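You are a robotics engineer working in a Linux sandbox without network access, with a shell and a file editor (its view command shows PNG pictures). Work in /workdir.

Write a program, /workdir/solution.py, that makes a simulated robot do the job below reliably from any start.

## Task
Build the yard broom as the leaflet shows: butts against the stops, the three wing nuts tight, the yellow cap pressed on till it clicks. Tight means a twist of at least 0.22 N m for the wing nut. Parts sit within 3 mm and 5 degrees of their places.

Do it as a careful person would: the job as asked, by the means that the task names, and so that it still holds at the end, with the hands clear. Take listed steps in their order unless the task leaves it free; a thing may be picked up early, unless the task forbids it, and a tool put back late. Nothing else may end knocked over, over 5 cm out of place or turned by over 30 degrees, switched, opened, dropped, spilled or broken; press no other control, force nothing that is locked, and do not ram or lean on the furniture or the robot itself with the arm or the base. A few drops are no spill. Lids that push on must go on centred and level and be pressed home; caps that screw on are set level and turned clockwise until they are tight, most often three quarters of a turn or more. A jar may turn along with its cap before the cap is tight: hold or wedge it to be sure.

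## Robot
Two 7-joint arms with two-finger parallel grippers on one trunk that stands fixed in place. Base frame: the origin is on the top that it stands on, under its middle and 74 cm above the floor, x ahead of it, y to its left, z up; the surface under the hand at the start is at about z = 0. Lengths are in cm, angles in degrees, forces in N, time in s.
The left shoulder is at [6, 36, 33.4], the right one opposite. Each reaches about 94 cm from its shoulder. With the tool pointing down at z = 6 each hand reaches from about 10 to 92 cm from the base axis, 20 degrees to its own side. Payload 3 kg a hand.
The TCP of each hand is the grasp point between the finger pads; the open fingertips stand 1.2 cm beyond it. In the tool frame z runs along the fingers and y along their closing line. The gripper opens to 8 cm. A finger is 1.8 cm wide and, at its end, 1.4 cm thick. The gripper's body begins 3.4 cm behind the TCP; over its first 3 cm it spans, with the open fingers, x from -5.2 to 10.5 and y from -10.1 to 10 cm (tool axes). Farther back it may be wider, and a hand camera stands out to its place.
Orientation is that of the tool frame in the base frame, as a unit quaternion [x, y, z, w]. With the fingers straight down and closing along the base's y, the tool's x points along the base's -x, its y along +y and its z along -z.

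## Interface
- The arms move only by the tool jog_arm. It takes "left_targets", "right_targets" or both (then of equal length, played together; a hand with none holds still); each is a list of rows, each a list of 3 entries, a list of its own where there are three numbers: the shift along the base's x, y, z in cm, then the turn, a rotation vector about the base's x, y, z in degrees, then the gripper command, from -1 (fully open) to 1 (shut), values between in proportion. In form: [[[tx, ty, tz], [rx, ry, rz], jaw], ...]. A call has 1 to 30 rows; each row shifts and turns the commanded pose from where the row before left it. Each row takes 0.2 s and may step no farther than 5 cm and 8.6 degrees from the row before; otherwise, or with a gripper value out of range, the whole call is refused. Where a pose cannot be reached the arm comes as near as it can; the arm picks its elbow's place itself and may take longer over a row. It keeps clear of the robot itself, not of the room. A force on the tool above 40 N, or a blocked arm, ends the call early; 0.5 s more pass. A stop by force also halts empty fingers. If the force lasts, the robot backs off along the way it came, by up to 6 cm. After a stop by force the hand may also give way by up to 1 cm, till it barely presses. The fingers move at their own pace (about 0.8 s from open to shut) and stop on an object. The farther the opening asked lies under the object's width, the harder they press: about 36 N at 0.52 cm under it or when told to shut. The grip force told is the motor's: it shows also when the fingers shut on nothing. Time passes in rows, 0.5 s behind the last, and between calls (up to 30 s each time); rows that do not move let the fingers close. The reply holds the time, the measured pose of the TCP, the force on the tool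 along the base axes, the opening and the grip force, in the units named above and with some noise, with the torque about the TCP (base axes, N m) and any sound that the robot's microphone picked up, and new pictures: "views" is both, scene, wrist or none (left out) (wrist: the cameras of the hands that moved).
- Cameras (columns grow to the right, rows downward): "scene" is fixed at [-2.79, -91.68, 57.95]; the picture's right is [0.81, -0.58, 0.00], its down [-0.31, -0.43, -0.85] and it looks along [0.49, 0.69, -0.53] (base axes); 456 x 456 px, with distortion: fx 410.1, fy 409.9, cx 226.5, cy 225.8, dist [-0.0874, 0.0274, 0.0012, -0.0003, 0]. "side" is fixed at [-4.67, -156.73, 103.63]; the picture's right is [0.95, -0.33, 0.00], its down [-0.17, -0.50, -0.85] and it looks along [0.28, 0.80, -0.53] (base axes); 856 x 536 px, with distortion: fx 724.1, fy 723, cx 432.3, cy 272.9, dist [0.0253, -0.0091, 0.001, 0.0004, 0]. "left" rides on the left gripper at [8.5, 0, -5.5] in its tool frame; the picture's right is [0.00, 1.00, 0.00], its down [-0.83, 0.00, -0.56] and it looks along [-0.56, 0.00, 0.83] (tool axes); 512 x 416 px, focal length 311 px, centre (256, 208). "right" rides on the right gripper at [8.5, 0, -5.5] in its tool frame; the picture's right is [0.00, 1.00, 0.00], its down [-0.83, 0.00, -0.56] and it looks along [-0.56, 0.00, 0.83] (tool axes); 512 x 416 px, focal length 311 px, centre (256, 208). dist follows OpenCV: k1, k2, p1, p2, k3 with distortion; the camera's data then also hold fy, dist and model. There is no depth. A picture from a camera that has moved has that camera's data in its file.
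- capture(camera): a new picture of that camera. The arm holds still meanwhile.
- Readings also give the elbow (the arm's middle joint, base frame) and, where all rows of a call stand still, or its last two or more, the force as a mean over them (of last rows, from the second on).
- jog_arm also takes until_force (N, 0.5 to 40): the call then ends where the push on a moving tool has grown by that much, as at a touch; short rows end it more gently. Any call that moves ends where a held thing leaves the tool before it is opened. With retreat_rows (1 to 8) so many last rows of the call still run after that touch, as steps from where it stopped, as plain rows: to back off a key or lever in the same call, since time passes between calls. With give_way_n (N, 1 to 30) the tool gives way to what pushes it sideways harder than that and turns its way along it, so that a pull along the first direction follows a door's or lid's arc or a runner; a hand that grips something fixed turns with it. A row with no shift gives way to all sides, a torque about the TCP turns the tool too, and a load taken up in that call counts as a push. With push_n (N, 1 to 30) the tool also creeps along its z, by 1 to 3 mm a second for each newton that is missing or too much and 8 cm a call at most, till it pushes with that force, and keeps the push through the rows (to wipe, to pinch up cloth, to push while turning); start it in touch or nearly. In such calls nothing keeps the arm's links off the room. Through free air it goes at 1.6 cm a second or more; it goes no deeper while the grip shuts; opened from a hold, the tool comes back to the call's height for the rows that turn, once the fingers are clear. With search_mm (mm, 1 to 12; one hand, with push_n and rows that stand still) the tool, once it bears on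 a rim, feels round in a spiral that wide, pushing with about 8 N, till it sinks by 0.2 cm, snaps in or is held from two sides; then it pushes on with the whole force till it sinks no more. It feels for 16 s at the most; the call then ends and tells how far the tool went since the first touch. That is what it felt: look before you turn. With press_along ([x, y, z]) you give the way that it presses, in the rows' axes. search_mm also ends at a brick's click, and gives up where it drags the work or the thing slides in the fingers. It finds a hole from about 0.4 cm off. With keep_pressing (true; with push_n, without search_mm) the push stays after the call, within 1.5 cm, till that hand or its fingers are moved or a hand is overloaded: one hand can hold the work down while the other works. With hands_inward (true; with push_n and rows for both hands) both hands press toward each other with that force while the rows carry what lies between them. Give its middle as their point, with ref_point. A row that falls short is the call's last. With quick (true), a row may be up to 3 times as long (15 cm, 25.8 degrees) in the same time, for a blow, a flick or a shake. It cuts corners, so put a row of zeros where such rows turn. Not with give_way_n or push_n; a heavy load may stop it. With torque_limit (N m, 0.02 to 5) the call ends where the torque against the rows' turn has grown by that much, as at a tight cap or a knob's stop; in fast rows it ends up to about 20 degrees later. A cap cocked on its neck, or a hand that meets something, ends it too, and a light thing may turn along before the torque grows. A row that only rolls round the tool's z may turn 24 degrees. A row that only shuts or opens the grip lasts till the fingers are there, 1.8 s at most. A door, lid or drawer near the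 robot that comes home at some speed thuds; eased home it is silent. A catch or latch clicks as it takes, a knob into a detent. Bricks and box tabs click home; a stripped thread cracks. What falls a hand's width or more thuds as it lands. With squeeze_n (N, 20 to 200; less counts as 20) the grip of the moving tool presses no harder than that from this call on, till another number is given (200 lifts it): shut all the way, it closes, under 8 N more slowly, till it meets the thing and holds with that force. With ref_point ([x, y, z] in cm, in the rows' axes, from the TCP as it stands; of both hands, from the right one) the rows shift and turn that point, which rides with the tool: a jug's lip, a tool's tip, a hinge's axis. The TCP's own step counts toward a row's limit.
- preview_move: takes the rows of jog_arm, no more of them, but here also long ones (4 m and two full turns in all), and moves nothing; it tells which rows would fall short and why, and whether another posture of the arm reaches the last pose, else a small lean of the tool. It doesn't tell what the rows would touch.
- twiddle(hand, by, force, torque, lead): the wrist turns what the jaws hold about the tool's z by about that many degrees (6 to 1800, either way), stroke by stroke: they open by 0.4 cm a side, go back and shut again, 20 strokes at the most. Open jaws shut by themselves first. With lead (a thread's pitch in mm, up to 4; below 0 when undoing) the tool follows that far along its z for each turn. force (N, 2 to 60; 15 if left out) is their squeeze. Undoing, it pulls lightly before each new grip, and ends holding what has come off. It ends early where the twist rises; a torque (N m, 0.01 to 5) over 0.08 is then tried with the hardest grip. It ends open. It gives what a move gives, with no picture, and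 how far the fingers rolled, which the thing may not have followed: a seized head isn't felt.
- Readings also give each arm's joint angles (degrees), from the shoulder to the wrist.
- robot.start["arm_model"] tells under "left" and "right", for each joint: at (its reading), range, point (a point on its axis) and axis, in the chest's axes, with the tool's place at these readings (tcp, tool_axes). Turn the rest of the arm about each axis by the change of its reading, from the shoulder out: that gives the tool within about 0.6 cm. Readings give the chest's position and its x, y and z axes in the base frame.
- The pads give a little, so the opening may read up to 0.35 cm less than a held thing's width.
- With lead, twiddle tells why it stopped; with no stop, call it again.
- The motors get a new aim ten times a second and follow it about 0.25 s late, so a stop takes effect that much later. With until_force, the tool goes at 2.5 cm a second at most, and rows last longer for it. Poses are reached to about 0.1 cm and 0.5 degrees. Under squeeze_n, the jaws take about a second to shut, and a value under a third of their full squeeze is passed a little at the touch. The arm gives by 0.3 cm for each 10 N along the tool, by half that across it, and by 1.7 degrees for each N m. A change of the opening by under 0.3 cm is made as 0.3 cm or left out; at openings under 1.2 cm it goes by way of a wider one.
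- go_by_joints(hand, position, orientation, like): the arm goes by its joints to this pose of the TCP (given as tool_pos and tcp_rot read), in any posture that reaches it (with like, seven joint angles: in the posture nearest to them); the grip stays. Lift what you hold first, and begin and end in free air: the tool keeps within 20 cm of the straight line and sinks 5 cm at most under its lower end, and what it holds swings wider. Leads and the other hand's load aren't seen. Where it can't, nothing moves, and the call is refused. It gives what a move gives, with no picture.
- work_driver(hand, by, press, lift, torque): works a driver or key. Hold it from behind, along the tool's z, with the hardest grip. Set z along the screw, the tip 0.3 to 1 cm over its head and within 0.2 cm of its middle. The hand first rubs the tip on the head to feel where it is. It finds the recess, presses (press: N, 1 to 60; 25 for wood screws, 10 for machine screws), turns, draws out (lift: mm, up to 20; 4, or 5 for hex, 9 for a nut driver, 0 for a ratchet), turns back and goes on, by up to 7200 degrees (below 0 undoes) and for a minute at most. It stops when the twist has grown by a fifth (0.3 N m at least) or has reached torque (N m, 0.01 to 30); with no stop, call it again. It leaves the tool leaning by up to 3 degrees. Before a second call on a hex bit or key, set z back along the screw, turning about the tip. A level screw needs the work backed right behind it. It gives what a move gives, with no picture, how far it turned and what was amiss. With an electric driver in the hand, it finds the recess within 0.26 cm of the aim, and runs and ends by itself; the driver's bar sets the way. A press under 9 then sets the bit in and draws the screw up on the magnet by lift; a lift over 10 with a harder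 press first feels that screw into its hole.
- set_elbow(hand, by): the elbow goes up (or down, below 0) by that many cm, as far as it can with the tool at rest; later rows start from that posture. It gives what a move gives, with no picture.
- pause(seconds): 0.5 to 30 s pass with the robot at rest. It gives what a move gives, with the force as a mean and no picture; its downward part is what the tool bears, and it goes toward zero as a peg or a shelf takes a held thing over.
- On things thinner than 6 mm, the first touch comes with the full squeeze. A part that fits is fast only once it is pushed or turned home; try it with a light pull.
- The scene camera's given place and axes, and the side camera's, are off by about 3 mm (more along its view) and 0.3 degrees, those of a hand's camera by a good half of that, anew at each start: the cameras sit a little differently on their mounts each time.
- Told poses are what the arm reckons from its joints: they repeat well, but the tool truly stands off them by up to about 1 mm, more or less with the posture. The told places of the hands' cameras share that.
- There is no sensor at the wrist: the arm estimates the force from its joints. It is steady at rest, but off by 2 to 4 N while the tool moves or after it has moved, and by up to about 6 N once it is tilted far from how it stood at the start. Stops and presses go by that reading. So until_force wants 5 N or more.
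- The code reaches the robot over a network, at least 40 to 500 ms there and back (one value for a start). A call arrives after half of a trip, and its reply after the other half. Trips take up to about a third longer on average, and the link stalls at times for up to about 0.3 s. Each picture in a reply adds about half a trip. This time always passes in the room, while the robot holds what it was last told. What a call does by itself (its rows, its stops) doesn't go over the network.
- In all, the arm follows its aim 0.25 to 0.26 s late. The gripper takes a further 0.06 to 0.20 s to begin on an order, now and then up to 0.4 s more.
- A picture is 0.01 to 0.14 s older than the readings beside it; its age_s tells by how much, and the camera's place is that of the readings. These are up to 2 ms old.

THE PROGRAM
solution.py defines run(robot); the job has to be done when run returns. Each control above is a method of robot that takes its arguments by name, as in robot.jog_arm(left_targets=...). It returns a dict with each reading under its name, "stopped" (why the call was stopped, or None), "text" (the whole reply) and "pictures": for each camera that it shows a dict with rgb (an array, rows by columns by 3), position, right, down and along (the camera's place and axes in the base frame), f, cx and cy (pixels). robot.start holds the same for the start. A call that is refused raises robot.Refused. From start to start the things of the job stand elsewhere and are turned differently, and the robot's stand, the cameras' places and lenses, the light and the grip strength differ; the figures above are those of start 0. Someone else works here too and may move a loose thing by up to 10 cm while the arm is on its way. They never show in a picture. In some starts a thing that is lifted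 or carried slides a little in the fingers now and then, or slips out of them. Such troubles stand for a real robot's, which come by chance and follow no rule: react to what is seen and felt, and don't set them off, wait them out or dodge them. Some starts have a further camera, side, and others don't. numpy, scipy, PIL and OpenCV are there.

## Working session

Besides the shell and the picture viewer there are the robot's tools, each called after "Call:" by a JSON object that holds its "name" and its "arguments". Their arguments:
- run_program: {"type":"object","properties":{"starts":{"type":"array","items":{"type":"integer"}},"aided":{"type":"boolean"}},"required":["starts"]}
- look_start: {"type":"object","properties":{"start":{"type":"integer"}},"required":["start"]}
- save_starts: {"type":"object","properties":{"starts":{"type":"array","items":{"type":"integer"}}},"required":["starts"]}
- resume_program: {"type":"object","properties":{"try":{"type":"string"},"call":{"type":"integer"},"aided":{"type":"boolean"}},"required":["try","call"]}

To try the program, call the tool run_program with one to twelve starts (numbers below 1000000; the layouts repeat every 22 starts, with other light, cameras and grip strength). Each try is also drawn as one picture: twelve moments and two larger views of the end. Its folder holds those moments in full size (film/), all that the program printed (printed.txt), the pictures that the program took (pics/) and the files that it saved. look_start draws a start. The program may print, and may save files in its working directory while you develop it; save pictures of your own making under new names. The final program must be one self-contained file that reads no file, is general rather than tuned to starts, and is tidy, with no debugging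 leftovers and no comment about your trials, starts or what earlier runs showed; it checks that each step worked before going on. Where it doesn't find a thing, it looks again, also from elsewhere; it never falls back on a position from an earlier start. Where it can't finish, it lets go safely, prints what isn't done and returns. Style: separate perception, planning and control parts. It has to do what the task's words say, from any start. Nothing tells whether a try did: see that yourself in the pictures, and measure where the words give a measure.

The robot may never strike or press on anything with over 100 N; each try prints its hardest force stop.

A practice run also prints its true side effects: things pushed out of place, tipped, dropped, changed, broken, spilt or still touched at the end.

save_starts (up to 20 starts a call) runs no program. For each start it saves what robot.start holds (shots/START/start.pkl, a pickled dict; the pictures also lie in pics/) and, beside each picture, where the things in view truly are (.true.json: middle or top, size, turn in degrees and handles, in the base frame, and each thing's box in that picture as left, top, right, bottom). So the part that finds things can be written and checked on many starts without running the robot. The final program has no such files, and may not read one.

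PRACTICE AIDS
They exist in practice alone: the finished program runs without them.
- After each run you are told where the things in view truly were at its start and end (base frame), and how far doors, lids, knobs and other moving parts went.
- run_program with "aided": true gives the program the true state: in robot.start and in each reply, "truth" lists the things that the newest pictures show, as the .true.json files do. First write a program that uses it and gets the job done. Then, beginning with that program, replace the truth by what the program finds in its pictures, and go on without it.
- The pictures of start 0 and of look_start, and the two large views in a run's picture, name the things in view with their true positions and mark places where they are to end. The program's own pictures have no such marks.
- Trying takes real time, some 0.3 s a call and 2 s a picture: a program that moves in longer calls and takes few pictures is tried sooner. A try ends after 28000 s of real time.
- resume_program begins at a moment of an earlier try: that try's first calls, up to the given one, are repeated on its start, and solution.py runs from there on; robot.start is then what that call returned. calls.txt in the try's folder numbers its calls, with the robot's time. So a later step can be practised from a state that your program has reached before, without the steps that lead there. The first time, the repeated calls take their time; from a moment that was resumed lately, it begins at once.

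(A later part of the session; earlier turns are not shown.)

```bash
cd /workdir && cat src/p20*.py src/p30*.py
```

```text
# ======================================================================================
# Perception
# ======================================================================================

CAMERA_MOUNT = Pose((8.5, 0, -5.5), turn(-34.2 * EY) @ turn(90 * EZ))

Fit = namedtuple("Fit", "pose share seen")


class Camera:
    """What is known of one hand camera: how it sits off its told place, and its colour cast."""

    def __init__(self):
        self.offset = Pose()
        self.gains = np.ones(3, np.float32)


class View:
    """One picture of a hand camera, with the poses of the camera and of its tool."""

    def __init__(self, picture, camera, opening):
        u, _, vt = np.linalg.svd(np.column_stack([picture[k] for k in ("right", "down", "along")]))
        told = Pose(picture["position"], u @ vt)
        self.tool = told @ CAMERA_MOUNT.inv()
        self.eye = told @ camera.offset
        self.rgb = np.asarray(picture["rgb"], np.float32) * camera.gains
        self.focal = picture["f"]
        self.centre = np.array([picture["cx"], picture["cy"]]) - 0.5
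        self.opening = opening
        self.clear = np.ones(self.rgb.shape[:2], np.uint8)
        self._cues = {}
        self._hide_fingers()

    def _hide_fingers(self):
        rings = [(1.0, 0.95, -0.06, 1.5), (-0.65, 1.0, -0.06, 1.6), (-0.65, 1.0, 0.7, 1.6), (-4.0, 1.3, 0.2, 3.0)]
        for side in (1, -1):
            for pair in (rings[:2], rings[2:]):
                self.hide(self.tool([(sx * half, side * (self.opening / 2 + y), z)
                                     for z, half, *ys in pair for y in ys for sx in (1, -1)]))

    def outline(self, corners):
        """The pixels that the convex body with these corners covers."""
        hull = cv2.convexHull(np.clip(self.project(corners) * 8, -30000, 30000).astype(np.int32))
        return cv2.fillConvexPoly(np.zeros_like(self.clear), hull, 1, shift=3)

    def hide(self, corners):
        """Leave out of account whatever lies behind the body with these corners."""
        self.clear &= 1 - cv2.dilate(self.outline(corners), np.ones((5, 5)))

    def project(self, points):
        local = (np.asarray(points, float) - self.eye.p) @ self.eye.R
        return local[..., :2] / np.maximum(local[..., 2:], 0.05) * self.focal + self.centre

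    def on_level(self, pixels, z):
        """Where the rays of these pixels meet the height z."""
        flat = (np.asarray(pixels, float) - self.centre) / self.focal
        rays = np.concatenate([flat, np.ones_like(flat[..., :1])], -1) @ self.eye.R.T
        return self.eye.p + rays * (z - self.eye.p[2]) / np.minimum(rays[..., 2:], -1e-3)

    def sample(self, image, pixels, mode=cv2.INTER_LINEAR):
        shape = pixels.shape[:-1]
        flat = np.clip(pixels, -1e4, 1e4).astype(np.float32).reshape(-1, 2)
        grid = np.concatenate([flat, np.zeros((-len(flat) % 1024, 2), np.float32)]).reshape(-1, 1024, 2)
        values = cv2.remap(image, grid, None, mode, borderMode=cv2.BORDER_REPLICATE)
        return values.reshape(-1, *image.shape[2:])[:len(flat)].reshape(*shape, *image.shape[2:])

    def shows(self, pixels, border=3):
        far = np.array(self.clear.shape[::-1]) - 1 - border
        inside = np.all((pixels >= border) & (pixels <= far), axis=-1)
        return inside & (self.sample(self.clear, pixels, cv2.INTER_NEAREST) > 0)

    def cue(self, name):
        """The picture as one number a pixel (three for "any") that marks a kind of surface."""
        if name not in self._cues:
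            red, green, blue = np.moveaxis(self.rgb, -1, 0)
            self._cues[name] = np.ascontiguousarray({
                "any": lambda: self.rgb * 0.58,
                "light": lambda: self.rgb.mean(-1),
                "dark": lambda: -self.rgb.mean(-1),
                "blue": lambda: blue - red,
                "warm": lambda: 90 * np.log((red + 20) / (blue + 20)),
                "green": lambda: 1.5 * green - red - 0.5 * blue,
                "yellow": lambda: (red + green) / 2 - blue,
            }[name](), np.float32)
        return self._cues[name]

    def mask(self, colour):
        """The pixels that have the colour of a kind of thing."""
        if "mask " + colour not in self._cues:
            red, green, blue = np.moveaxis(np.log(cv2.GaussianBlur(self.rgb, (0, 0), 0.8) + 6), -1, 0)
            self._cues["mask " + colour] = (self.clear & {
                "blue": lambda: blue - red > 0.5,
                "green": lambda: (green - red > 0.15) & (green - blue > 0.3),
                "yellow": lambda: (green - blue > 0.72) & (red - green < 0.33) & (red - green > -0.1),
                "warm": lambda: (red - blue > 0.17) & (red - green > 0.02),
                "brown": lambda: (red - blue > 0.42) & (red - green > 0.23),
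                "plain": lambda: red - blue < 0.17,
                "pale": lambda: (np.abs(red - blue) < 0.17) & (green > np.median(green) + 0.2),
                "black": lambda: (np.abs(red - blue) < 0.5) & (green < np.percentile(green, 70) - 0.75),
            }[colour]()).astype(np.uint8)
        return self._cues["mask " + colour]


def gather(edges):
    """One array each for the points, the tangents and the cues of a list of edges."""
    return (np.vstack([e.points for e in edges]), np.vstack([e.tangents for e in edges]),
            np.concatenate([[e.cue] * len(e.points) for e in edges]))


def image_normals(view, points, tangents):
    """The pixels of edge points, and the unit normals there that point to the cue's side."""
    pixels = view.project(points)
    along = unit(view.project(points + 0.01 * tangents) - pixels)
    return pixels, along[..., ::-1] * (1, -1)


def edge_offsets(view, pixels, normals, cue, reach):
    """How far along its normal each point's edge lies in the picture, and how strong it is."""
    steps = np.arange(-reach - 2.0, reach + 2.01, 0.5)
    spots = (pixels[:, None, None] + steps[:, None, None] * normals[:, None, None]
             + np.array([-1.0, 0, 1])[:, None] * (normals[:, ::-1] * (1, -1))[:, None, None])
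    profile = view.sample(view.cue(cue), spots, cv2.INTER_CUBIC).mean(2)
    slope = 2 * ndimage.gaussian_filter1d(profile, 1.5, axis=1, order=1)
    if slope.ndim == 3:
        slope = np.linalg.norm(slope, axis=-1)
    before, here, after = slope[:, :-2], slope[:, 1:-1], slope[:, 2:]
    peaks = np.where((here >= before) & (here > after), here, 0) * np.exp(-0.7 * (steps[1:-1] / reach) ** 2)
    row, best = np.arange(len(pixels)), np.argmax(peaks, 1)
    before, here, after = before[row, best], here[row, best], after[row, best]
    fine = 0.25 * (before - after) / np.minimum(before - 2 * here + after, -1e-6)
    return steps[best + 1] + np.clip(fine, -0.5, 0.5), np.where(peaks[row, best] > 0, here, 0)


def match_edges(shape, pose, view, reach):
    """Per edge point that shows: its offset, its strength, and the offset's gain per change of pose."""
    points, tangents, cues = gather(shape(pose.inv()(view.eye.p)))
    pixels, normals = image_normals(view, pose(points), tangents @ pose.R.T)
    keep = view.shows(pixels)
    points, cues, pixels, normals = points[keep], cues[keep], pixels[keep], normals[keep]
    offsets, strengths = np.zeros((2, len(points)))
    for cue in set(cues):
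        mine = cues == cue
        offsets[mine], strengths[mine] = edge_offsets(view, pixels[mine], normals[mine], cue, reach)
    local = (pose(points) - view.eye.p) @ view.eye.R
    slant = -np.sum(normals * local[:, :2], 1) / local[:, 2]
    per_shift = (np.column_stack([normals, slant]) * view.focal / local[:, 2:]) @ view.eye.R.T @ pose.R
    return offsets, strengths, np.hstack([per_shift, np.radians(np.cross(points, per_shift))])


def fit_pose(shape, guess, views, slack, reaches=(8, 5, 3, 2, 1.5), axes=None):
    """Move a shape from a guessed pose till its edges lie on those of the pictures.

    slack tells how far it may stray along and about the x, y and z of axes (its own, if
    none are given). The fit also tells how many edge points show and what share was met.
    """
    axes = guess if axes is None else axes
    held = axes.inv() @ guess
    lever = np.cross(np.eye(3), held.p).T * np.pi / 180
    basis = np.block([[held.R.T, held.R.T @ lever], [np.zeros((3, 3)), held.R.T]]) * np.asarray(slack, float)
    state, pose = np.zeros(6), guess
    for reach in reaches:
        offsets, strengths, gains = map(np.concatenate, zip(*(match_edges(shape, pose, v, reach) for v in views)))
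        if len(offsets) < 8:
            return Fit(pose, 0.0, len(offsets))
        trust, gains, step = np.clip((strengths - 1.5) / 4, 0, 1), gains @ basis, np.zeros(6)
        for scale in reach * np.array([1.0, 0.6, 0.4, 0.3, 0.25, 0.25]):
            weights = trust / (1 + ((offsets - gains @ step) / scale) ** 2) ** 2
            step = np.linalg.solve(gains.T * weights @ gains + np.eye(6), gains.T @ (weights * offsets) - state)
        state += step
        pose = axes.varied(state * slack) @ held
    met = (np.abs(offsets - gains @ step) < 1.0) & (strengths > 2.5)
    return Fit(pose, float(met.mean()), len(offsets))


def edge_scores(shape, pose, view, shifts, blur):
    """How well a shape's edges are met (0 to 1) for each of many small shifts of one pose."""
    points, tangents, cues = gather(shape(pose.inv()(view.eye.p)))
    pixels, normals = image_normals(view, pose(points), tangents @ pose.R.T)
    pixels = view.project(pose(points) + np.asarray(shifts)[:, None])
    votes = np.zeros(pixels.shape[:2])
    for cue in set(cues):
        mine = cues == cue
        slopes = view.sample(gradient(view, "light" if cue == "any" else cue, blur), pixels[:, mine])
        across = np.sum(slopes * normals[mine], -1) / np.sqrt(np.sum(slopes ** 2, -1) + (5.0 / blur) ** 2)
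        votes[:, mine] = 1.5 * across ** 2 - 0.5 if cue == "any" else across * np.abs(across)
    shown = view.shows(pixels)
    return (votes * shown).sum(1) / np.maximum(shown.sum(1), 0.6 * len(points))


def gradient(view, cue, blur):
    key = f"slope {cue} {blur}"
    if key not in view._cues:
        smooth = cv2.GaussianBlur(view.cue(cue), (0, 0), blur)
        view._cues[key] = np.dstack([cv2.Scharr(smooth, -1, 1, 0), cv2.Scharr(smooth, -1, 0, 1)]) / 32
    return view._cues[key]


def level_shifts(span, step):
    ticks = np.arange(-int(span / step), int(span / step) + 1) * step
    return np.array([(x, y, 0) for x in ticks for y in ticks])


def search_pose(shape, poses, views, shifts, blur=1.5, keep=1):
    """The best few of all these poses under all these shifts."""
    found = []
    for pose in poses:
        scores = sum(edge_scores(shape, pose, view, shifts, blur) for view in views)
        found.append((scores.max(), pose.shifted(shifts[np.argmax(scores)])))
    return [pose for _, pose in sorted(found, key=lambda item: -item[0])[:keep]]


def best_fit(shape, guesses, views, slack, **options):
    return max((fit_pose(shape, guess, views, slack, **options) for guess in guesses), key=lambda fit: fit.share)


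def calibrate(camera, pictures, opening):
    """Take a camera's colour cast from the grey table, and its place from the finger pads."""
    camera.offset, camera.gains = Pose(), np.ones(3, np.float32)
    views = [View(picture, camera, opening) for picture in pictures]
    pixels = np.vstack([view.rgb[view.clear > 0][::7] for view in views]) + 1
    tint = np.median(pixels / pixels.mean(1, keepdims=True), axis=0)
    camera.gains = (1 / tint).astype(np.float32)
    for view in views:
        view.eye = Pose()
        view.clear[:] = 1
    pads = lambda eye: pads_shape(opening)
    shifts, fits = level_shifts(0.64, 0.04), []
    for depth in (-0.5, -0.25, 0.0, 0.25, 0.5):
        tool, = search_pose(pads, [CAMERA_MOUNT.inv().shifted(depth * EZ)], views, shifts, 2.5)
        fits.append(fit_pose(pads, tool, views, (0.3, 0.3, 0.3, 0, 0, 0.2), (6, 4, 3, 2, 1.5, 1.5), Pose(tool.p)))
    best = max(fits, key=lambda fit: fit.share)
    if best.share > 0.5:
        camera.offset = CAMERA_MOUNT.inv() @ best.pose.inv()
    return best.share


TABLE = np.array([(-6.0, -85.0), (84.0, 100.0)])
ON_TABLE = (1.0, 1.0, 0.02, 0.0, 0.0, 4.0)
FINE = (4, 3, 2, 1.5)
BUNDLE_REST = Pose(BUTT_RADIUS * EZ, turn(-1.0 * EY))


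class TopView:
    """Pictures laid together as if seen from straight above, true at the height z."""

    def __init__(self, views, z, step=0.4):
        corners = np.vstack([view.on_level([(0, 0), (511, 0), (0, 415), (511, 415)], 0.0) for view in views])
        low, high = np.clip([corners[:, :2].min(0), corners[:, :2].max(0)], *TABLE)
        xs, ys = (np.arange(a, b + 2 * step, step) for a, b in zip(low, high))
        self.views, self.step = views, step
        self.points = np.stack(np.meshgrid(xs, ys, [z]), -1)[:, :, 0]
        self.pixels = [view.project(self.points) for view in views]
        self.shown = np.array([view.shows(pixels) for view, pixels in zip(views, self.pixels)])

    def mean(self, image_of):
        """Per cell, the mean over the views that show it; zero where none does."""
        values = [view.sample(np.float32(image_of(view)), pixels) for view, pixels in zip(self.views, self.pixels)]
        return np.float32((values * self.shown).sum(0) / np.maximum(self.shown.sum(0), 1))

    def evidence(self, colour):
        return self.mean(lambda view: 2.0 * view.mask(colour) - 1)

    def peaks(self, scores, least, apart, most=16):
        """The cells with the highest scores, best first, none closer to another than apart."""
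        scores, found = scores.copy(), []
        while scores.max() > least and len(found) < most:
            cell = np.unravel_index(np.argmax(scores), scores.shape)
            found.append(cell)
            scores[np.linalg.norm(self.points - self.points[cell], axis=-1) < apart] = -1
        return found

    def matches(self, stencil, yaws, least, apart):
        """Poses where a stencil fits. It lists (colour, polygon of that colour, polygon of its surround)."""
        size = int(max(np.linalg.norm(outer, axis=1).max() for _, _, outer in stencil) / self.step) + 1
        maps = [self.evidence(colour) for colour, _, _ in stencil]
        best, best_yaw = np.full((2, *maps[0].shape), -1.0)
        for yaw in yaws:
            scores, to_cells = 0, turn(yaw * EZ)[:2, :2].T / self.step
            for evidence, (_, *polygons) in zip(maps, stencil):
                inner, outer = (cv2.fillPoly(np.zeros((2 * size + 1, 2 * size + 1), np.float32),
                                             [np.int32(16 * (corners @ to_cells + size))], 1.0, shift=4)
                                for corners in polygons)
                ring = outer * (1 - inner)
                kernel = (inner / inner.sum() - ring / ring.sum()) / (2 * len(stencil))
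                scores = scores + cv2.filter2D(evidence, -1, kernel, borderType=cv2.BORDER_CONSTANT)
            best_yaw[scores > best] = yaw
            best = np.maximum(best, scores)
        return [Pose(self.points[cell], turn(best_yaw[cell] * EZ)) for cell in self.peaks(best, least, apart)]


def good(fits, share):
    """The poses of the fits that meet this share of their edges, best first."""
    return [fit.pose for fit in sorted(fits, key=lambda fit: -fit.share) if fit.share > share]


def half_turned(pose, length=0.0):
    """The pose end for end, of a thing that reaches this far along its x."""
    return pose @ Pose.flat(length, 0, 0, 180)


def standing(point, yaw=0.0):
    """The pose of a grip or cap that stands on its mouth."""
    return Pose(point, turn(yaw * EZ) @ turn(-90 * EY))


def lying_nut(middle, yaw, roll=0.0):
    """The pose of a nut on its side, with its thread along yaw."""
    return Pose(middle, turn(yaw * EZ) @ turn(90 * EY) @ turn((90 + roll) * EZ)) @ Pose(-0.95 * EZ)


def share_of(colour, points, views):
    """The share of these points that the views show in this colour."""
    votes = np.concatenate([view.sample(view.mask(colour), view.project(points))[view.shows(view.project(points))]
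                            for view in views])
    return float(votes.mean()) if len(votes) else 0.0


def has_ribs(pose, views):
    """Tell a shell from a cover by how much the picture varies where the ribs are."""
    spots = pose([(x, side * y, 1.2) for x in np.arange(-6.6, -1, 0.4) for y in np.arange(6.6, 9, 0.1)
                  for side in (1, -1)])
    slopes = [0.0]
    for view in views:
        pixels = view.project(spots)
        slope = np.linalg.norm(view.sample(gradient(view, "light", 1.0), pixels), axis=-1)
        slopes.extend((slope / (view.sample(view.cue("light"), pixels) + 1))[view.shows(pixels)])
    return np.median(slopes) > 0.021


def find_plates(views, ribbed):
    stencil = [("blue", OUTLINE * 0.97, OUTLINE * (1.3, 1.2))]
    fits = [fit_pose(shell_shape if ribbed else cover_shape, guess.shifted(-SHELL_FLOOR * EZ), views, ON_TABLE)
            for guess in TopView(views, SHELL_FLOOR).matches(stencil, range(0, 360, 6), 0.5, 14)]
    return [pose for pose in good(fits, 0.3) if has_ribs(pose, views) == ribbed]


def find_shells(views):
    return find_plates(views, True)


def find_covers(views):
    return find_plates(views, False)


def find_trays(views):
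    """The tray shows as the strip of light wood beside the bar."""
    stencil = [("warm", rectangle(3.0, 13.3), rectangle(4.8, 15.0))]
    fits = [best_fit(tray_shape, [pose @ Pose((1.6, 0, -TRAY_TOP)) for pose in (strip, half_turned(strip))],
                     views, ON_TABLE)
            for strip in TopView(views, TRAY_TOP).matches(stencil, range(0, 180, 4), 0.45, 10)[:5]]
    wood = np.array([(x, y, TRAY_TOP) for x in (-4.3, -0.5, 0.5) for y in range(-12, 13)])
    return [pose for pose in good(fits, 0.4)
            if share_of("warm", pose(wood), views) - share_of("brown", pose(wood), views) > 0.45][:1]


def find_bars(views):
    """The bar shows as a strip that lacks the colour of the tray, or is lighter than the table."""
    fits = []
    for colour, z in (("plain", BAR_ON_TRAY[2]), ("pale", BAR_THICK)):
        stencil = [(colour, rectangle(1.1, 11.6), rectangle(2.6, 13.0))]
        fits += [fit_pose(bar_shape, guess, views, (1, 1, 0.3, 0, 0, 4))
                 for guess in TopView(views, z).matches(stencil, range(0, 180, 3), 0.35, 8)[:4]]
    return good(fits, 0.65)[:1]


def find_bundles(views):
    tie = np.mean(TIE)
    body = np.array([(0, -0.8), (11, -0.8), (35, -1.3), (35, 1.3), (11, 0.8), (0, 0.8)]) - (tie, 0)
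    stencil = [("green", rectangle(0.7, 0.8), rectangle(2.0, 1.0)),
               ("warm", body, rectangle(19.0, 2.0, (BUNDLE_LENGTH / 2 - tie, 0)))]
    rest = Pose((-tie, 0, -1.4)) @ BUNDLE_REST
    return good([fit_pose(bundle_shape, guess @ rest, views, (1.0, 0.5, 0.02, 0, 0, 2.0))
                 for guess in TopView(views, 1.4).matches(stencil, range(0, 360, 3), 0.5, 2.0)], 0.35)


def find_handles(views):
    stencil = [("brown", rectangle(16.3, 0.9), rectangle(18.0, 2.6))]
    guesses = [guess @ Pose(-HANDLE_LENGTH / 2 * EX)
               for guess in TopView(views, HANDLE_RADIUS).matches(stencil, range(0, 180, 3), 0.4, 6)[:4]]
    return good([best_fit(handle_shape, (guess, half_turned(guess, HANDLE_LENGTH)), views, ON_TABLE)
                 for guess in guesses], 0.52)[:1]


def find_grips(views):
    """A standing grip is dark at every height over one spot; a lying one is a dark strip."""
    layers = [TopView(views, z) for z in (GRIP_RADIUS, 4.0, 6.5, 9.5)]
    top, dark = layers[0], sum(layer.evidence("black") for layer in layers) / len(layers)
    fits = [fit_pose(grip_shape, standing(top.points[cell] * (1, 1, 0)), views, (0.02, 1, 1, 0, 0, 0))
            for cell in top.peaks(cv2.blur(dark, (5, 5)) - cv2.blur(dark, (17, 17)), 0.4, 3.0, 10)]
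    stencil = [("black", rectangle(5.3, 1.2), rectangle(7.0, 3.0))]
    fits += [fit_pose(grip_shape, guess @ Pose(-GRIP_LENGTH / 2 * EX), views, ON_TABLE)
             for guess in top.matches(stencil, range(0, 180, 6), 0.5, 6)[:6]]
    core = [(x, y, z) for x in range(1, 11) for y, z in ((0, 0), (0.8, 0), (-0.8, 0), (0, 0.8), (0, -0.8))]
    return [pose for pose in good(fits, 0.55) if share_of("black", pose(core), views) > 0.8][:1]


def cap_overlap(pose, views):
    """How well a cap's body is filled with yellow, less the yellow that even its loop leaves out."""
    body = np.vstack([arc(x * EX, CAP_RADIUS, 16, "", e1=EY, e2=EZ).points for x in (0, CAP_BODY)])
    loop = np.vstack([arc(3.3 * EX, 1.0, 12, "", e2=across).points for across in (EY, EZ)])
    scores = []
    for view in views:
        if view.shows(view.project(pose(body))).all():
            inside, allowed, near = (view.outline(pose(points)) for points in (body, loop, body * 3 - (2.3, 0, 0)))
            yellow = view.mask("yellow")
            scores.append(((yellow & inside).sum() - (yellow & near & ~(inside | allowed)).sum()) / inside.sum())
    return np.mean(scores) if scores else 0.0


def find_caps(views):
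    top, fits = TopView(views, CAP_RADIUS, 0.25), []
    for cell in top.peaks(cv2.blur(top.evidence("yellow"), (9, 9)), 0.3, 5.0, 4):
        middle = top.points[cell]
        tries = [fit_pose(cap_shape, standing(middle * (1, 1, 0)), views, (0.02, 0.5, 0.5, 0, 0, 0))]
        tries += [fit_pose(cap_shape, Pose(middle, turn(yaw * EZ)) @ Pose(-1.4 * EX), views, (0.5, 0.5, 0.02, 0, 0, 15))
                  for yaw in range(0, 360, 30)]
        fits.append(max(tries, key=lambda fit: fit.share + 3 * cap_overlap(fit.pose, views)))
    return good(fits, 0.5)[:1]


def specks(view):
    """How much a picture varies both ways, round each pixel that has no colour."""
    shade = cv2.GaussianBlur(np.log(view.cue("light") + 15), (0, 0), 1.0)
    across, down = cv2.Scharr(shade, -1, 1, 0) / 32, cv2.Scharr(shade, -1, 0, 1) / 32
    coloured = view.mask("blue") | view.mask("green") | view.mask("yellow")
    grey = cv2.erode(view.clear & ~coloured, np.ones((5, 5))) * cv2.dilate(view.mask("plain"), np.ones((3, 3)))
    spread = 0.8 * view.focal / view.eye.p[2]
    a, b, c = (cv2.GaussianBlur(product * grey, (0, 0), spread) for product in (across ** 2, across * down, down ** 2))
    return np.sqrt(np.maximum((a + c) / 2 - np.hypot((a - c) / 2, b), 0) * spread / 6)


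def find_specks(views, vacant):
    """Spots where small metal parts may lie, the likeliest first; vacant tells which points count."""
    top = TopView(views, 1.0, 0.3)
    scores = top.mean(specks)
    likely = scores > 0.012
    scores[likely] *= vacant(top.points[likely])
    scores *= scores >= cv2.dilate(scores, np.ones((7, 7)))
    return [top.points[cell] for cell in top.peaks(scores, 0.012, 2.5, 8)]


def likeness(shape, fit, core, views):
    """A fit of a metal part, its share weighed by how well the edges' directions agree and its core is grey."""
    agreement = np.mean([edge_scores(shape, fit.pose, view, [(0, 0, 0)], 1.5)[0] for view in views])
    return fit._replace(share=(fit.share + agreement) / 2 * share_of("plain", fit.pose(core), views))


def fit_nut(spot, floor, views):
    """The best fit of a nut that stands or lies near this spot, on a floor of this height."""
    upright = [Pose.flat(*spot[:2], floor, yaw) for yaw in range(0, 180, 6)]
    lying = [lying_nut((*spot[:2], floor + BOSS_RADIUS), yaw, roll) for yaw in range(0, 360, 15) for roll in (-16, 0, 16)]
    core = [(side * x, y, z) for side in (1, -1) for x, y, z in
            ((0.35, 0.35, 0.85), (0.35, -0.35, 0.85), (0.9, 0, 0.8), (1.1, 0, 1.1), (1.3, 0, 1.4), (1.3, 0, 1.7))]
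    return max((likeness(nut_shape, fit_pose(nut_shape, guess, views, slack, FINE), core, views)
                for poses, slack in ((upright, (0.2, 0.2, 0.02, 0, 0, 6)), (lying, (0.2, 0.05, 0.2, 2, 6, 8)))
                for guess in search_pose(nut_shape, poses, views, level_shifts(1.4, 0.1), keep=4)),
               key=lambda fit: fit.share)


def fit_washer(spot, floor, views):
    """The best fit of a washer near this spot, on a floor of this height or on a rest of the tray."""
    poses = [Pose((*spot[:2], z)) for z in (floor + WASHER_THICK, WASHERS_ON_TRAY[0][2])]
    fit = best_fit(washer_shape, search_pose(washer_shape, poses, views, level_shifts(1.4, 0.1)), views,
                   (0.3, 0.3, 0.02, 0, 0, 0), reaches=FINE)
    return likeness(washer_shape, fit, arc((0, 0, 0), 0.75, 12, "").points, views)


def fit_from_above(shape, point, view):
    """The best fit of a small round shape near this point."""
    guesses = search_pose(shape, [Pose(point)], [view], level_shifts(0.8, 0.05), 2.0)
    return best_fit(shape, guesses, [view], (0.2, 0.2, 0.3, 0, 0, 0), reaches=FINE)


def wing_yaw(point, view):
    """The heading of the wings of a nut that stands at this point."""
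    guesses = search_pose(nut_shape, [Pose(point, turn(yaw * EZ)) for yaw in range(0, 180, 4)], [view],
                          level_shifts(0.1, 0.1), keep=3)
    return best_fit(nut_shape, guesses, [view], (0.1, 0.1, 0.1, 0, 0, 4), reaches=FINE).pose.yaw


def find_leaflets(views):
    """The leaflet stands beyond the parts: first the line of its foot, then its place along that."""
    top = TopView(views, 0.0)
    feet = top.matches([("pale", rectangle(1.0, 15.0, (1.0, 0)), rectangle(2.0, 15.0))], range(-20, 21, 2), 0.25, 12)
    fits = []
    for foot in [foot for foot in feet if foot.p[0] > 45][:3]:
        foot = fit_pose(leaflet_shape, foot, views, (1, 0, 0, 0, 0, 3)).pose
        foot, = search_pose(leaflet_shape, [foot], views, np.outer(np.arange(-25, 25, 0.2), foot.R[:, 1]), 2.0)
        fits.append(fit_pose(leaflet_shape, foot, views, ON_TABLE))
    return good(fits, 0.35)[:1]


def find_wall(views, beyond):
    """The y at which the table ends on the left: where the pictures grow lighter all along x."""
    top = TopView(views, 0.0)
    rise = top.mean(lambda view: np.roll(view.cue("light"), -4, 1) / (np.roll(view.cue("light"), 4, 1) + 1) - 1)
    xs, ys = top.points[0, :, 0], top.points[:, 0, 1]
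    rise = np.abs(np.median(rise[:, (xs > 25) & (xs < 75)], axis=1)) * (ys > beyond)
    return ys[np.argmax(rise)] - 1.5 if rise.max() > 0.08 else beyond + 6.0
```

```bash
cd /workdir && sed -n 1,400p src/p40*.py
```

```text
# ======================================================================================
# Planning. A stance is a tool pose as six numbers: x, y, z, yaw, pitch and roll.
# ======================================================================================

Solid = namedtuple("Solid", "low high pad", defaults=[0.0])
Kind = namedtuple("Kind", "name solids shape find grasps rest seats", defaults=[None] * 5)
# A grasp: the tool's pose in the thing's axes, the width between the fingers and their opening
# before. An exact one is fit for assembly. The hand first looks from peek farther on the camera's
# side, and it sets the thing down with the pitch put, which may tip the thing over.
Grasp = namedtuple("Grasp", "tool width opening cost exact peek put", defaults=[0.0, False, 0.0, 0.0])
# A transfer takes a thing to a target on the table or, with a seat, into the broom.
Transfer = namedtuple("Transfer", "thing arm grasp target seat", defaults=[None])

GRID = np.array(list(itertools.product(*map(np.arange, *TABLE))))
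FINGERTIP = 1.2
LIFT, HOVER = 3.0, 7.0
NUT_GRIP, WING_CLEARANCE, TIGHT = FINGERTIP + 0.25, 4.6, 0.22
LAST_RESORT = 30
MOST_MOVES, MOST_TROUBLES = 60, 6


class Thing:
    """Something on the table. Once it is in the broom it has a seat: its pose in the shell's axes."""

    def __init__(self, kind, pose):
        self.kind, self.pose, self.seat, self.lost = kind, pose, None, False

    @property
    def middle(self):
        return self.pose(middle_of(self.kind))

    @property
    def body(self):
        return moved(self.pose, balls(self.kind.solids))


def grid_cells(spots):
    """The numbers of the points of GRID that lie nearest to these spots."""
    size = np.int32(TABLE[1] - TABLE[0])
    return np.clip(np.int32(np.round(spots - TABLE[0])), 0, size - 1) @ (size[1], 1)


def corners(solid):
    return np.array(list(itertools.product(*zip(np.subtract(solid.low, solid.pad), np.add(solid.high, solid.pad)))))


def balls(solids, spacing=1.5):
    """Rows of x, y, z and radius that fill these solids."""
    return np.array([(*point, solid.pad) for solid in solids for point in itertools.product(
        *(np.linspace(a, b, int(np.ceil((b - a) / spacing)) + 1) for a, b in zip(solid.low, solid.high)))])


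def middle_of(kind):
    return np.mean([np.add(solid.low, solid.high) / 2 for solid in kind.solids], axis=0)


def lowest(body):
    return np.min(body[:, 2] - body[:, 3])


def moved(pose, body):
    return np.column_stack([pose(body[:, :3]), body[:, 3]])


@functools.lru_cache(maxsize=None)
def gripper_balls(opening):
    inner = opening / 2
    fingers = [Solid((-0.9, min(side * a, side * b), z0), (0.9, max(side * a, side * b), z1)) for side in (1, -1)
               for a, b, z0, z1 in ((inner, inner + 1.4, -0.6, FINGERTIP), (inner + 0.3, inner + 2.3, -3.4, -1.8))]
    housing = [Solid((-1.6, -8.6, -8.9), (1.6, 8.6, -4.9), 1.5), Solid((-5.2, -1.8, -8.5), (-5.2, 1.8, -4.5)),
               Solid((9.23, 0, -6.58), (9.23, 0, -6.58), 1.85), Solid((4, 0, -9), (8, 0, -9), 1.2),
               Solid((0, 0, -22), (0, 0, -14), 6.0)]
    return np.vstack([balls(fingers, 1.0), balls(housing, 2.0)])


class Obstacles:
    """The solids of some things. The arms shun the robot's own parts by a little more."""

    def __init__(self, things):
        pairs = [(thing, solid) for thing in things for solid in thing.kind.solids]
        self.things = [thing for thing, _ in pairs]
        self.axes = np.array([thing.pose.R for thing in self.things]).reshape(-1, 3, 3)
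        self.centres = np.array([t.pose(np.add(s.low, s.high) / 2) for t, s in pairs]).reshape(-1, 3)
        self.halves = np.array([np.subtract(s.high, s.low) / 2 for _, s in pairs]).reshape(-1, 3)
        self.pads = np.array([solid.pad for _, solid in pairs])
        self.shunned = np.array([2.0 * (thing.kind is ARM_BASE) for thing in self.things])
        self.spans = np.einsum("nij,nj->ni", np.abs(self.axes), self.halves) + (self.pads + self.shunned)[:, None]

    def clearances(self, spots, z=1.5):
        """How far each of these spots, at this height over the table, is from the nearest solid."""
        points = np.column_stack([spots[:, :2], np.full(len(spots), z)])
        local = np.einsum("pnj,njk->pnk", points[:, None] - self.centres, self.axes)
        return np.min(np.linalg.norm(np.maximum(np.abs(local) - self.halves, 0), axis=-1) - self.pads, axis=1)

    def near(self, body, margin, shy=False):
        """The things that come nearer to these balls than the margin."""
        reach = body[:, 3].max() + margin
        low, high = body[:, :3].min(0) - reach, body[:, :3].max(0) + reach
        found = []
        for n in np.flatnonzero(np.all((self.centres + self.spans > low) & (self.centres - self.spans < high), 1)):
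            outside = np.maximum(np.abs((body[:, :3] - self.centres[n]) @ self.axes[n]) - self.halves[n], 0)
            gap = np.min(np.sqrt(np.einsum("ij,ij->i", outside, outside)) - body[:, 3])
            if gap - self.pads[n] < max(margin, shy * self.shunned[n]) and self.things[n] not in found:
                found.append(self.things[n])
        return found

    def meet_arm(self, arm, stances):
        """Whether an arm's links touch anything but the robot, which keeps clear of itself."""
        return any(thing.kind not in (ARM_BASE, POLE, IDLE_HAND) for thing in self.near(arm.links(stances), 0.0))


def stance_axes(stances):
    return Rotation.from_euler("ZYX", stances[..., 3:] * (1, -1, 1), degrees=True).as_matrix() * (-1, 1, -1)


def stance_pose(stance):
    return Pose(stance[:3], stance_axes(stance))


def raised(stance, by):
    return stance + (0, 0, by, 0, 0, 0)


def backed(stance, by, aside=0.0):
    """The stance drawn back along the tool, and shifted toward the camera's side."""
    return stance + np.r_[stance_axes(stance) @ (aside, 0, -by), 0, 0, 0]


def between(a, b, step, angle):
    """The stances that lead evenly from a to b in steps no longer than these, b among them."""
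    change = b - a
    count = max(np.linalg.norm(change[:3]) / step, (np.hypot(*change[3:5]) + abs(change[5])) / angle, 1)
    return np.linspace(a, b, int(np.ceil(count - 1e-9)) + 1)[1:]


class Arm:
    """What one arm can reach with its elbow up."""
    UPPER, FORE, WRIST, HAND, LEAST_STRETCH = 32.66, 39.28, 8.8, 20.7, 20.8

    def __init__(self, side, model, chest):
        self.side = side
        self.shoulder = np.add(chest, model["point"][0])
        self.sense = -np.sign(model["axis"][0][2])
        self.mid_roll = np.mean(model["range"][6]) * self.sense
        self.half_roll = np.ptp(model["range"][6]) / 2
        self.cramped = False

    def stance(self, pose):
        """The stance of a tool pose, with the yaw that lies in the range of the last joint."""
        yaw, pitch, roll = Rotation.from_matrix(pose.R * (-1, 1, -1)).as_euler("ZYX", degrees=True)
        middle = self.mid_yaw(pose.p)
        return np.array([*pose.p, middle + wrap(yaw - middle), -pitch, roll])

    def posture(self, stances):
        """Per stance: the tool's axes, the level way outward, the way from wrist to hand, the wrist, the forearm's slope."""
        stances = np.atleast_2d(stances)
        axes = stance_axes(stances)
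        along = axes[:, :, 2]
        hub = stances[:, :3] - self.HAND * along - self.shoulder
        outward = unit(hub * (1, 1, 0))
        offset = unit(outward - np.sum(outward * along, 1, keepdims=True) * along)
        wrist = hub - self.WRIST * offset
        stretch = np.linalg.norm(wrist, axis=1)
        bend = np.arccos(np.clip((self.FORE ** 2 + stretch ** 2 - self.UPPER ** 2) / (2 * self.FORE * stretch), -1, 1))
        return axes, outward, offset, wrist, np.arcsin(wrist[:, 2] / stretch) - bend

    def mid_yaw(self, point):
        """The tool's yaw at this point with the last joint in the middle of its range."""
        return heading(point - self.shoulder) + self.mid_roll

    def ease(self, stances):
        return self.eases(stances).min()

    def eases(self, stances):
        """How far each of these stances is from the arm's limits; below zero it is out of reach.

        A tool that leans sideways counts as a limit, for it makes the elbow swing out.
        """
        axes, outward, offset, wrist, slope = self.posture(stances)
        along, stretch = axes[:, :, 2], np.linalg.norm(wrist, axis=1)
        flex = np.degrees(slope - np.arctan2(np.sum(outward * along, 1), -along[:, 2])) + 77.9
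        aside = np.degrees(np.arcsin(np.abs(np.sum(np.cross(outward, EZ) * along, 1))))
        roll = np.degrees(np.arctan2(np.sum(offset * axes[:, :, 1], 1), -np.sum(offset * axes[:, :, 0], 1)))
        return np.min([stretch - self.LEAST_STRETCH, 69.5 - stretch, np.sum(wrist * outward, 1) - 11.0,
                       (flex + 22.0 - 1.5 * aside) / 2, (21.5 - aside) / 3,
                       (self.half_roll - 6.0 - 0.6 * aside - np.abs(wrap(-roll - self.mid_roll))) / 4], axis=0)

    def comfort(self, points):
        """How far within its reach each of these points on the table lies, for a tool that points down."""
        own, other = (np.linalg.norm((points - self.shoulder * (1, side, 1))[..., :2], axis=-1) for side in (1, -1))
        return np.min([own - self.LEAST_STRETCH - 9.5, 75.0 - own, other - 24.0], axis=0)

    def links(self, stances):
        """Balls that fill the wrist and the forearm at these stances."""
        _, outward, _, wrist, slope = self.posture(stances)
        forearm = np.cos(slope)[:, None] * outward + np.sin(slope)[:, None] * EZ
        centres = np.vstack([self.shoulder + wrist - back * forearm + aside * np.cross(outward, EZ)
                             for back in (0, 10, 20, 30, self.FORE) for aside in (-5.5, 5.5)])
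        return np.column_stack([centres, np.full(len(centres), 7.0)])

    def squared(self, stance, joints):
        """Joint angles near these that put the elbow in the upright plane through shoulder and hand."""
        outward = heading(self.posture(stance)[1][0])
        return [-self.sense * outward, joints[1], 0.0, joints[3], 0.0, joints[5], self.sense * (stance[3] - outward)]


def lowest_corner(pitch):
    """How far the lower corner of a fingertip lies under the TCP."""
    return FINGERTIP * np.cos(np.radians(pitch)) + 0.9 * abs(np.sin(np.radians(pitch)))


def leaning(x, tips, pitches, width, opening, cost, exact=False, peek=0.0):
    """Grasps across a thing's x axis, the fingertips at the height tips; they lean where an upright hand has no room."""
    return [Grasp(tool_pose((x, 0, tips + lowest_corner(pitch)), yaw, pitch), width, opening, cost + abs(pitch) / 10,
                  exact, peek, pitch) for pitch in pitches for yaw in (0, 180)]


def shell_grasps(pose):
    """By the walls of the handle's channel or, where those are out of reach, by a stud."""
    return (leaning(2.3, SHELL_FLOOR + 0.12, [0], 3.34, 5.0, 0, True)
            + [grasp for x in (2.5, 5.9) for grasp in leaning(x, SHELL_FLOOR + 0.08, (-18, -10, 10, 18), 3.34, 5.0, 2 * x, True)]
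            + [Grasp(tool_pose(stud + (STOP_TOP + 0.2 + FINGERTIP) * EZ, yaw), 2 * STUD_RADIUS, 2.4, LAST_RESORT)
               for stud in STUDS[:2] for yaw in (0, 180)])


def cover_grasps(pose):
    """By the knob; the exact ones bring a hole into the camera's view."""
    return [Grasp(tool_pose((KNOB_X, y, COVER_THICK + 0.15 + FINGERTIP), yaw), KNOB_WIDTH, 3.8, 0, y * yaw < 0, 2.0)
            for y in (0, 2.9, -2.9) for yaw in (90, -90)]


def bar_grasps(pose):
    depth = min(BAR_THICK + 0.4, pose.p[2] - 0.03)
    return [Grasp(tool_pose((0, y, FINGERTIP - depth), yaw), 2 * BAR_HALF[0], 4.2, 0, y * yaw < 0, 2.0)
            for y in (0, 2.9, -2.9) for yaw in (90, -90)]


def bundle_grasps(pose):
    """The exact ones have the tie in the camera's view."""
    upright = [Grasp(tool_pose((x, 0, FINGERTIP - 0.6), yaw), width, width + 1.3, abs(x - 17) / 2,
                     yaw == 0 and 12 < x < 17, max(x - 5, 0) * (yaw == 0 and x < 17))
               for x, width in ((16, 2.1), (13.5, 2.0), (22, 2.3), (28, 2.6), (7.5, 1.8), (3, 1.8)) for yaw in (0, 180)]
    return upright + [grasp for x, radius in ((1.2, 0.9), (4, 0.9), (25, 1.23), (29, 1.33))
                      for grasp in leaning(x, 0.1 - radius, (-32, -18, 18, 32), 2 * radius, 2 * radius + 1.3, abs(x - 17) / 2)]


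def handle_grasps(pose):
    return [Grasp(tool_pose((x, 0, FINGERTIP - 0.9), yaw), 2 * radius, 4.0, abs(x - 15) / 4, yaw == 0 and x < 12, 3.0)
            for x, radius in ((10.8, HANDLE_RADIUS), (16, HANDLE_RADIUS), (23, SPIGOT_RADIUS)) for yaw in (0, 180)]


def washer_grasps(pose):
    tips = -min(WASHER_THICK + 0.1, pose.p[2] - 0.03)
    return [Grasp(tool_pose((0, 0, tips + FINGERTIP), yaw, pitch),
                  2 * WASHER_RADIUS, 3.4, abs(pitch) / 2, True, -6.0, pitch) for yaw in (0, 180) for pitch in (0, -14)]


def is_upright(pose, axis):
    return pose.R[2, axis] > 0.7


def grip_grasps(pose):
    """A standing grip is laid on its side where that can be done."""
    width = 2 * GRIP_RADIUS
    if not is_upright(pose, 0):
        return [Grasp(tool_pose((x, 0, FINGERTIP - 1.1), yaw), width, 4.6, abs(x - 6) / 2, yaw == 0 and x == 6)
                for x in (6.0, 2.5, 9.5) for yaw in (0, 180)]
    return [Grasp(pose.inv() @ tool_pose(pose(x * EX), yaw, pitch), width, 5.0, cost, put=put)
            for x, pitch, put, cost in ((9.0, 40, -48, 0), (9.0, -55, 28, 1), (9.0, 26, -48, 2), (9.6, 0, 0, LAST_RESORT))
            for yaw in range(0, 360, 15)]


def cap_grasps(pose):
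    width = 2 * CAP_RADIUS
    if not is_upright(pose, 0):
        return [Grasp(tool_pose((1.3, 0, FINGERTIP - 1.05), yaw), width, 4.2, 0, yaw == 0) for yaw in (0, 180)]
    return [Grasp(pose.inv() @ tool_pose(pose.p + (lowest_corner(pitch) + 0.2) * EZ, yaw, pitch), width, 4.2, cost, put=put)
            for pitch, put, cost in ((-45, 28, 0), (28, -45, 0), (0, 0, LAST_RESORT)) for yaw in range(0, 360, 15)]


def nut_grasps(pose):
    """An upright nut is taken by its boss, a lying one by its wing tips, so as to be stood up.

    One that is hemmed in is taken higher up: by its wings, or by the ends of its boss.
    """
    if is_upright(pose, 2):
        return (leaning(0, 0.15, [0], 2 * BOSS_RADIUS, 2.8, 0, True, -6.0)
                + leaning(0, BOSS_HEIGHT + 0.1, (0, -15, 15), 2 * WING_HALF, 1.6, LAST_RESORT))
    thread, floor = heading(pose.R[:, 2]), pose.p[2] - BOSS_RADIUS

    def grasp(along, tips, yaw, pitch, *more, put):
        spot = pose(along * EZ) * (1, 1, 0) + (floor + tips + lowest_corner(pitch)) * EZ
        return Grasp(pose.inv() @ tool_pose(spot, thread + yaw, pitch), *more, put=put)

    span = 3.4 * np.hypot(*pose.R[:2, 0])
    return ([grasp(1.45 + 0.012 * abs(pitch), 0.08, yaw, pitch, span, 4.6, cost, put=put) for yaw, pitch, put, cost in
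             ((180, 20, -48, 0), (0, -40, 28, 0), (180, 0, 0, LAST_RESORT), (0, 0, 0, LAST_RESORT))]
            + [grasp(0.8, 0.1, yaw, pitch, 1.6, 3.0, LAST_RESORT + 4 + abs(pitch) / 6, put=pitch)
               for yaw in (90, -90) for pitch in (0, -18, 18)]
            + [grasp(BOSS_HEIGHT / 2, 0.92, yaw, pitch, BOSS_HEIGHT, 2.2, LAST_RESORT + 14 + abs(pitch) / 6, put=pitch)
               for yaw in (90, -90) for pitch in (0, -12, 12)])


def rests_level(height):
    """A function that tells how a thing comes to rest on the table when let go at a pose."""
    return lambda pose: Pose.flat(*pose.p[:2], height, pose.yaw)


def bundle_rest(pose):
    return rests_level(0.0)(pose) @ BUNDLE_REST


def tube_rest(radius):
    return lambda pose: standing(pose.p * (1, 1, 0)) if is_upright(pose, 0) else rests_level(radius)(pose)


def nut_rest(pose):
    if is_upright(pose, 2):
        return rests_level(0.0)(pose)
    return lying_nut(pose(0.95 * EZ) * (1, 1, 0) + BOSS_RADIUS * EZ, heading(pose.R[:, 2]))


def rod(start, end, radius):
    return Solid((start + 0.6 * radius, 0, 0), (end - 0.6 * radius, 0, 0), radius)


def plate(top):
    return [Solid((-7.4, -12, 0), (1.5, 12, top)), Solid((1.5, -8.5, 0), (4.5, 8.5, top)),
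            Solid((4.5, -4.5, 0), (7.4, 4.5, top))]


def slot(number):
    """Where a bundle lies in the shell: the grooves fan out from a point on the handle's side."""
    return (Pose.flat(FAN_CENTRE, 0, SHELL_FLOOR + BUTT_RADIUS, 180 + (number - 3.5) * FAN_STEP)
            @ Pose(STOP_RADIUS * EX))


def on_studs():
    """The top of each washer. The handle holds the cover's nose higher than the bar holds its heel."""
    return [Pose.flat(*stud[:2], z, yaw) for stud, z in zip(STUDS, (3.48, 3.48, 3.68)) for yaw in range(0, 180, 30)]


def on_handle(x):
    return [Pose((STUDS[2][0] - HANDLE_HOLE + x, 0, 1.65))]


SHELL = Kind("shell", plate(SHELL_FLOOR)
             + [Solid((-7.4, -10, 0), (0.8, 10, STOP_TOP)), Solid((1.2, -1.7, 0), (7.2, 1.7, 1.9))]
             + [Solid(stud + STUD_RADIUS * EZ, stud + (STUD_TOP - STUD_RADIUS) * EZ, STUD_RADIUS) for stud in STUDS],
             shell_shape, find_shells, shell_grasps, rests_level(0), [Pose()])
BUNDLE = Kind("bundle", [rod(0, 9.5, BUTT_RADIUS), rod(9, 21, 1.12), rod(20, BUNDLE_LENGTH, 1.4)],
              bundle_shape, find_bundles, bundle_grasps, bundle_rest, [slot(number) for number in range(8)])
BAR = Kind("clamp bar", [Solid((-1.3, -11.8, -BAR_THICK), (1.3, 11.8, 0))], bar_shape, find_bars, bar_grasps,
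           rests_level(BAR_THICK), [Pose.flat(KNOB_X, 0, 2.7, yaw) for yaw in (0, 180)])
HANDLE = Kind("handle", [rod(0, HANDLE_STEP, HANDLE_RADIUS), rod(HANDLE_STEP - 1, HANDLE_LENGTH, SPIGOT_RADIUS)],
              handle_shape, find_handles, handle_grasps, rests_level(HANDLE_RADIUS), on_handle(0))
COVER = Kind("cover", plate(COVER_THICK) + [Solid((KNOB_X - 1, -5.9, 0), (KNOB_X + 1, 5.9, KNOB_TOP))],
             cover_shape, find_covers, cover_grasps, rests_level(0), [Pose(2.8 * EZ)])
WASHER = Kind("washer", [Solid((-0.9, -0.9, -WASHER_THICK), (0.9, 0.9, 0))],
              washer_shape, fit_washer, washer_grasps, rests_level(WASHER_THICK), on_studs())
NUT = Kind("wing nut", [Solid((-0.6, -0.6, 0), (0.6, 0.6, BOSS_HEIGHT)), Solid((-1.5, 0, 1.0), (1.5, 0, 1.7), 0.2)],
           nut_shape, fit_nut, nut_grasps, nut_rest, on_studs())
GRIP = Kind("grip", [rod(0, GRIP_LENGTH, GRIP_RADIUS)], grip_shape, find_grips, grip_grasps,
            tube_rest(GRIP_RADIUS), on_handle(HANDLE_STEP))
CAP = Kind("cap", [Solid((0.7, -0.7, -0.7), (1.6, 0.7, 0.7), 0.7), rod(2.3, CAP_LENGTH, 0.9)],
           cap_shape, find_caps, cap_grasps, tube_rest(CAP_RADIUS), on_handle(HANDLE_LENGTH - CAP_DEPTH))
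TRAY = Kind("tray", [Solid((-4.8, -13.5, 0), (4.8, 13.5, TRAY_TOP))]
            + [Solid((0.9, y - 0.5, 0), (5.0, y + 0.5, 2.0)) for y in (-7, 7)]
            + [Solid((x - 1.5, y - 0.35, 0), (x + 1.5, y + 0.35, 1.7)) for x, y, _ in WASHERS_ON_TRAY],
            tray_shape, find_trays)
LEAFLET = Kind("leaflet", [Solid((0, -LEAFLET_HALF, -16), (32, LEAFLET_HALF, 0), 0.3)])
OTHER_WORK = Kind("other work", [Solid((12, -100, 0), (100, -2, 5)), Solid((31, -100, 0), (100, 0, 30))])
WALL = Kind("wall", [Solid((0, -200, 0), (20, 200, 150))])
ARM_BASE = Kind("robot", [Solid((0, 0, 0), (0, 0, 45), 7.5), Solid((-16, -6.5, 0), (-3, 6.5, 1), 3.0)])
POLE = Kind("pole", [Solid((-4, 0, 0), (0, 0, 60), 5.5)])
IDLE_HAND = Kind("idle hand", [Solid((-4, -9, -25), (9, 9, 0), 2.0)])
# The room that the broom takes, and that which the hands need round and over it.
HEAD_ROOM = Kind("head", plate(3.5) + [Solid(stud + (-1.4, -1.4, 0), stud + (1.4, 1.4, 5.6)) for stud in STUDS])
FAN_ROOM = Kind("fan", [Solid((x - 7, -half, 0), (x, half, 3)) for x, half in zip(range(-7, -35, -7), (11, 12, 13, 14.3))])
LANE_ROOM = Kind("lane", [Solid((7, -2.7, 0), (15, 2.7, 3)), Solid((15, -1.3, 0), (35, 1.3, 3))])
TAIL_ROOM = Kind("tail", [Solid((21, -2.8, 0), (47, 2.8, 3))])
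HAND_ROOM = Kind("hands", [Solid((-19, -20, 6), (6, 20, 25)), Solid((6, -10, 6), (48, 10, 25))])
# The leaflet's steps: what is fitted, how many of it, and the room that must be free for it.
STEPS = [(SHELL, 1, HEAD_ROOM), (BUNDLE, 8, FAN_ROOM), (BAR, 1, HEAD_ROOM), (HANDLE, 1, LANE_ROOM), (COVER, 1, HEAD_ROOM),
         (WASHER, 3, HEAD_ROOM), (NUT, 3, HEAD_ROOM), (GRIP, 1, TAIL_ROOM), (CAP, 1, TAIL_ROOM)]


def survey_tour(left, right, shift):
    """Rows of hand, x, y, pitch and roll that lead from the hands' first y over the whole table."""
    return [(0, 50, max(left, 25), 0, 0),
            (1, 58 + shift, right - 6, -25, 0), (1, 30 + abs(shift), right - 6, -30, 0),
            (0, 40, max(left + 5, 36), -10, 0),
            (1, 30 + abs(shift), right + 16, -30, 0), (1, 58 + shift, right + 16, -25, 0),
            (1, 45, min(right, -25), -10, 0),
            (0, 60 + shift, left - 6, -25, 0), (0, 32 + abs(shift), left - 6, -30, 0),
            (0, 36 + abs(shift), left + 10, -30, 12), (0, 62 + shift, left + 10, -25, 12)]
```

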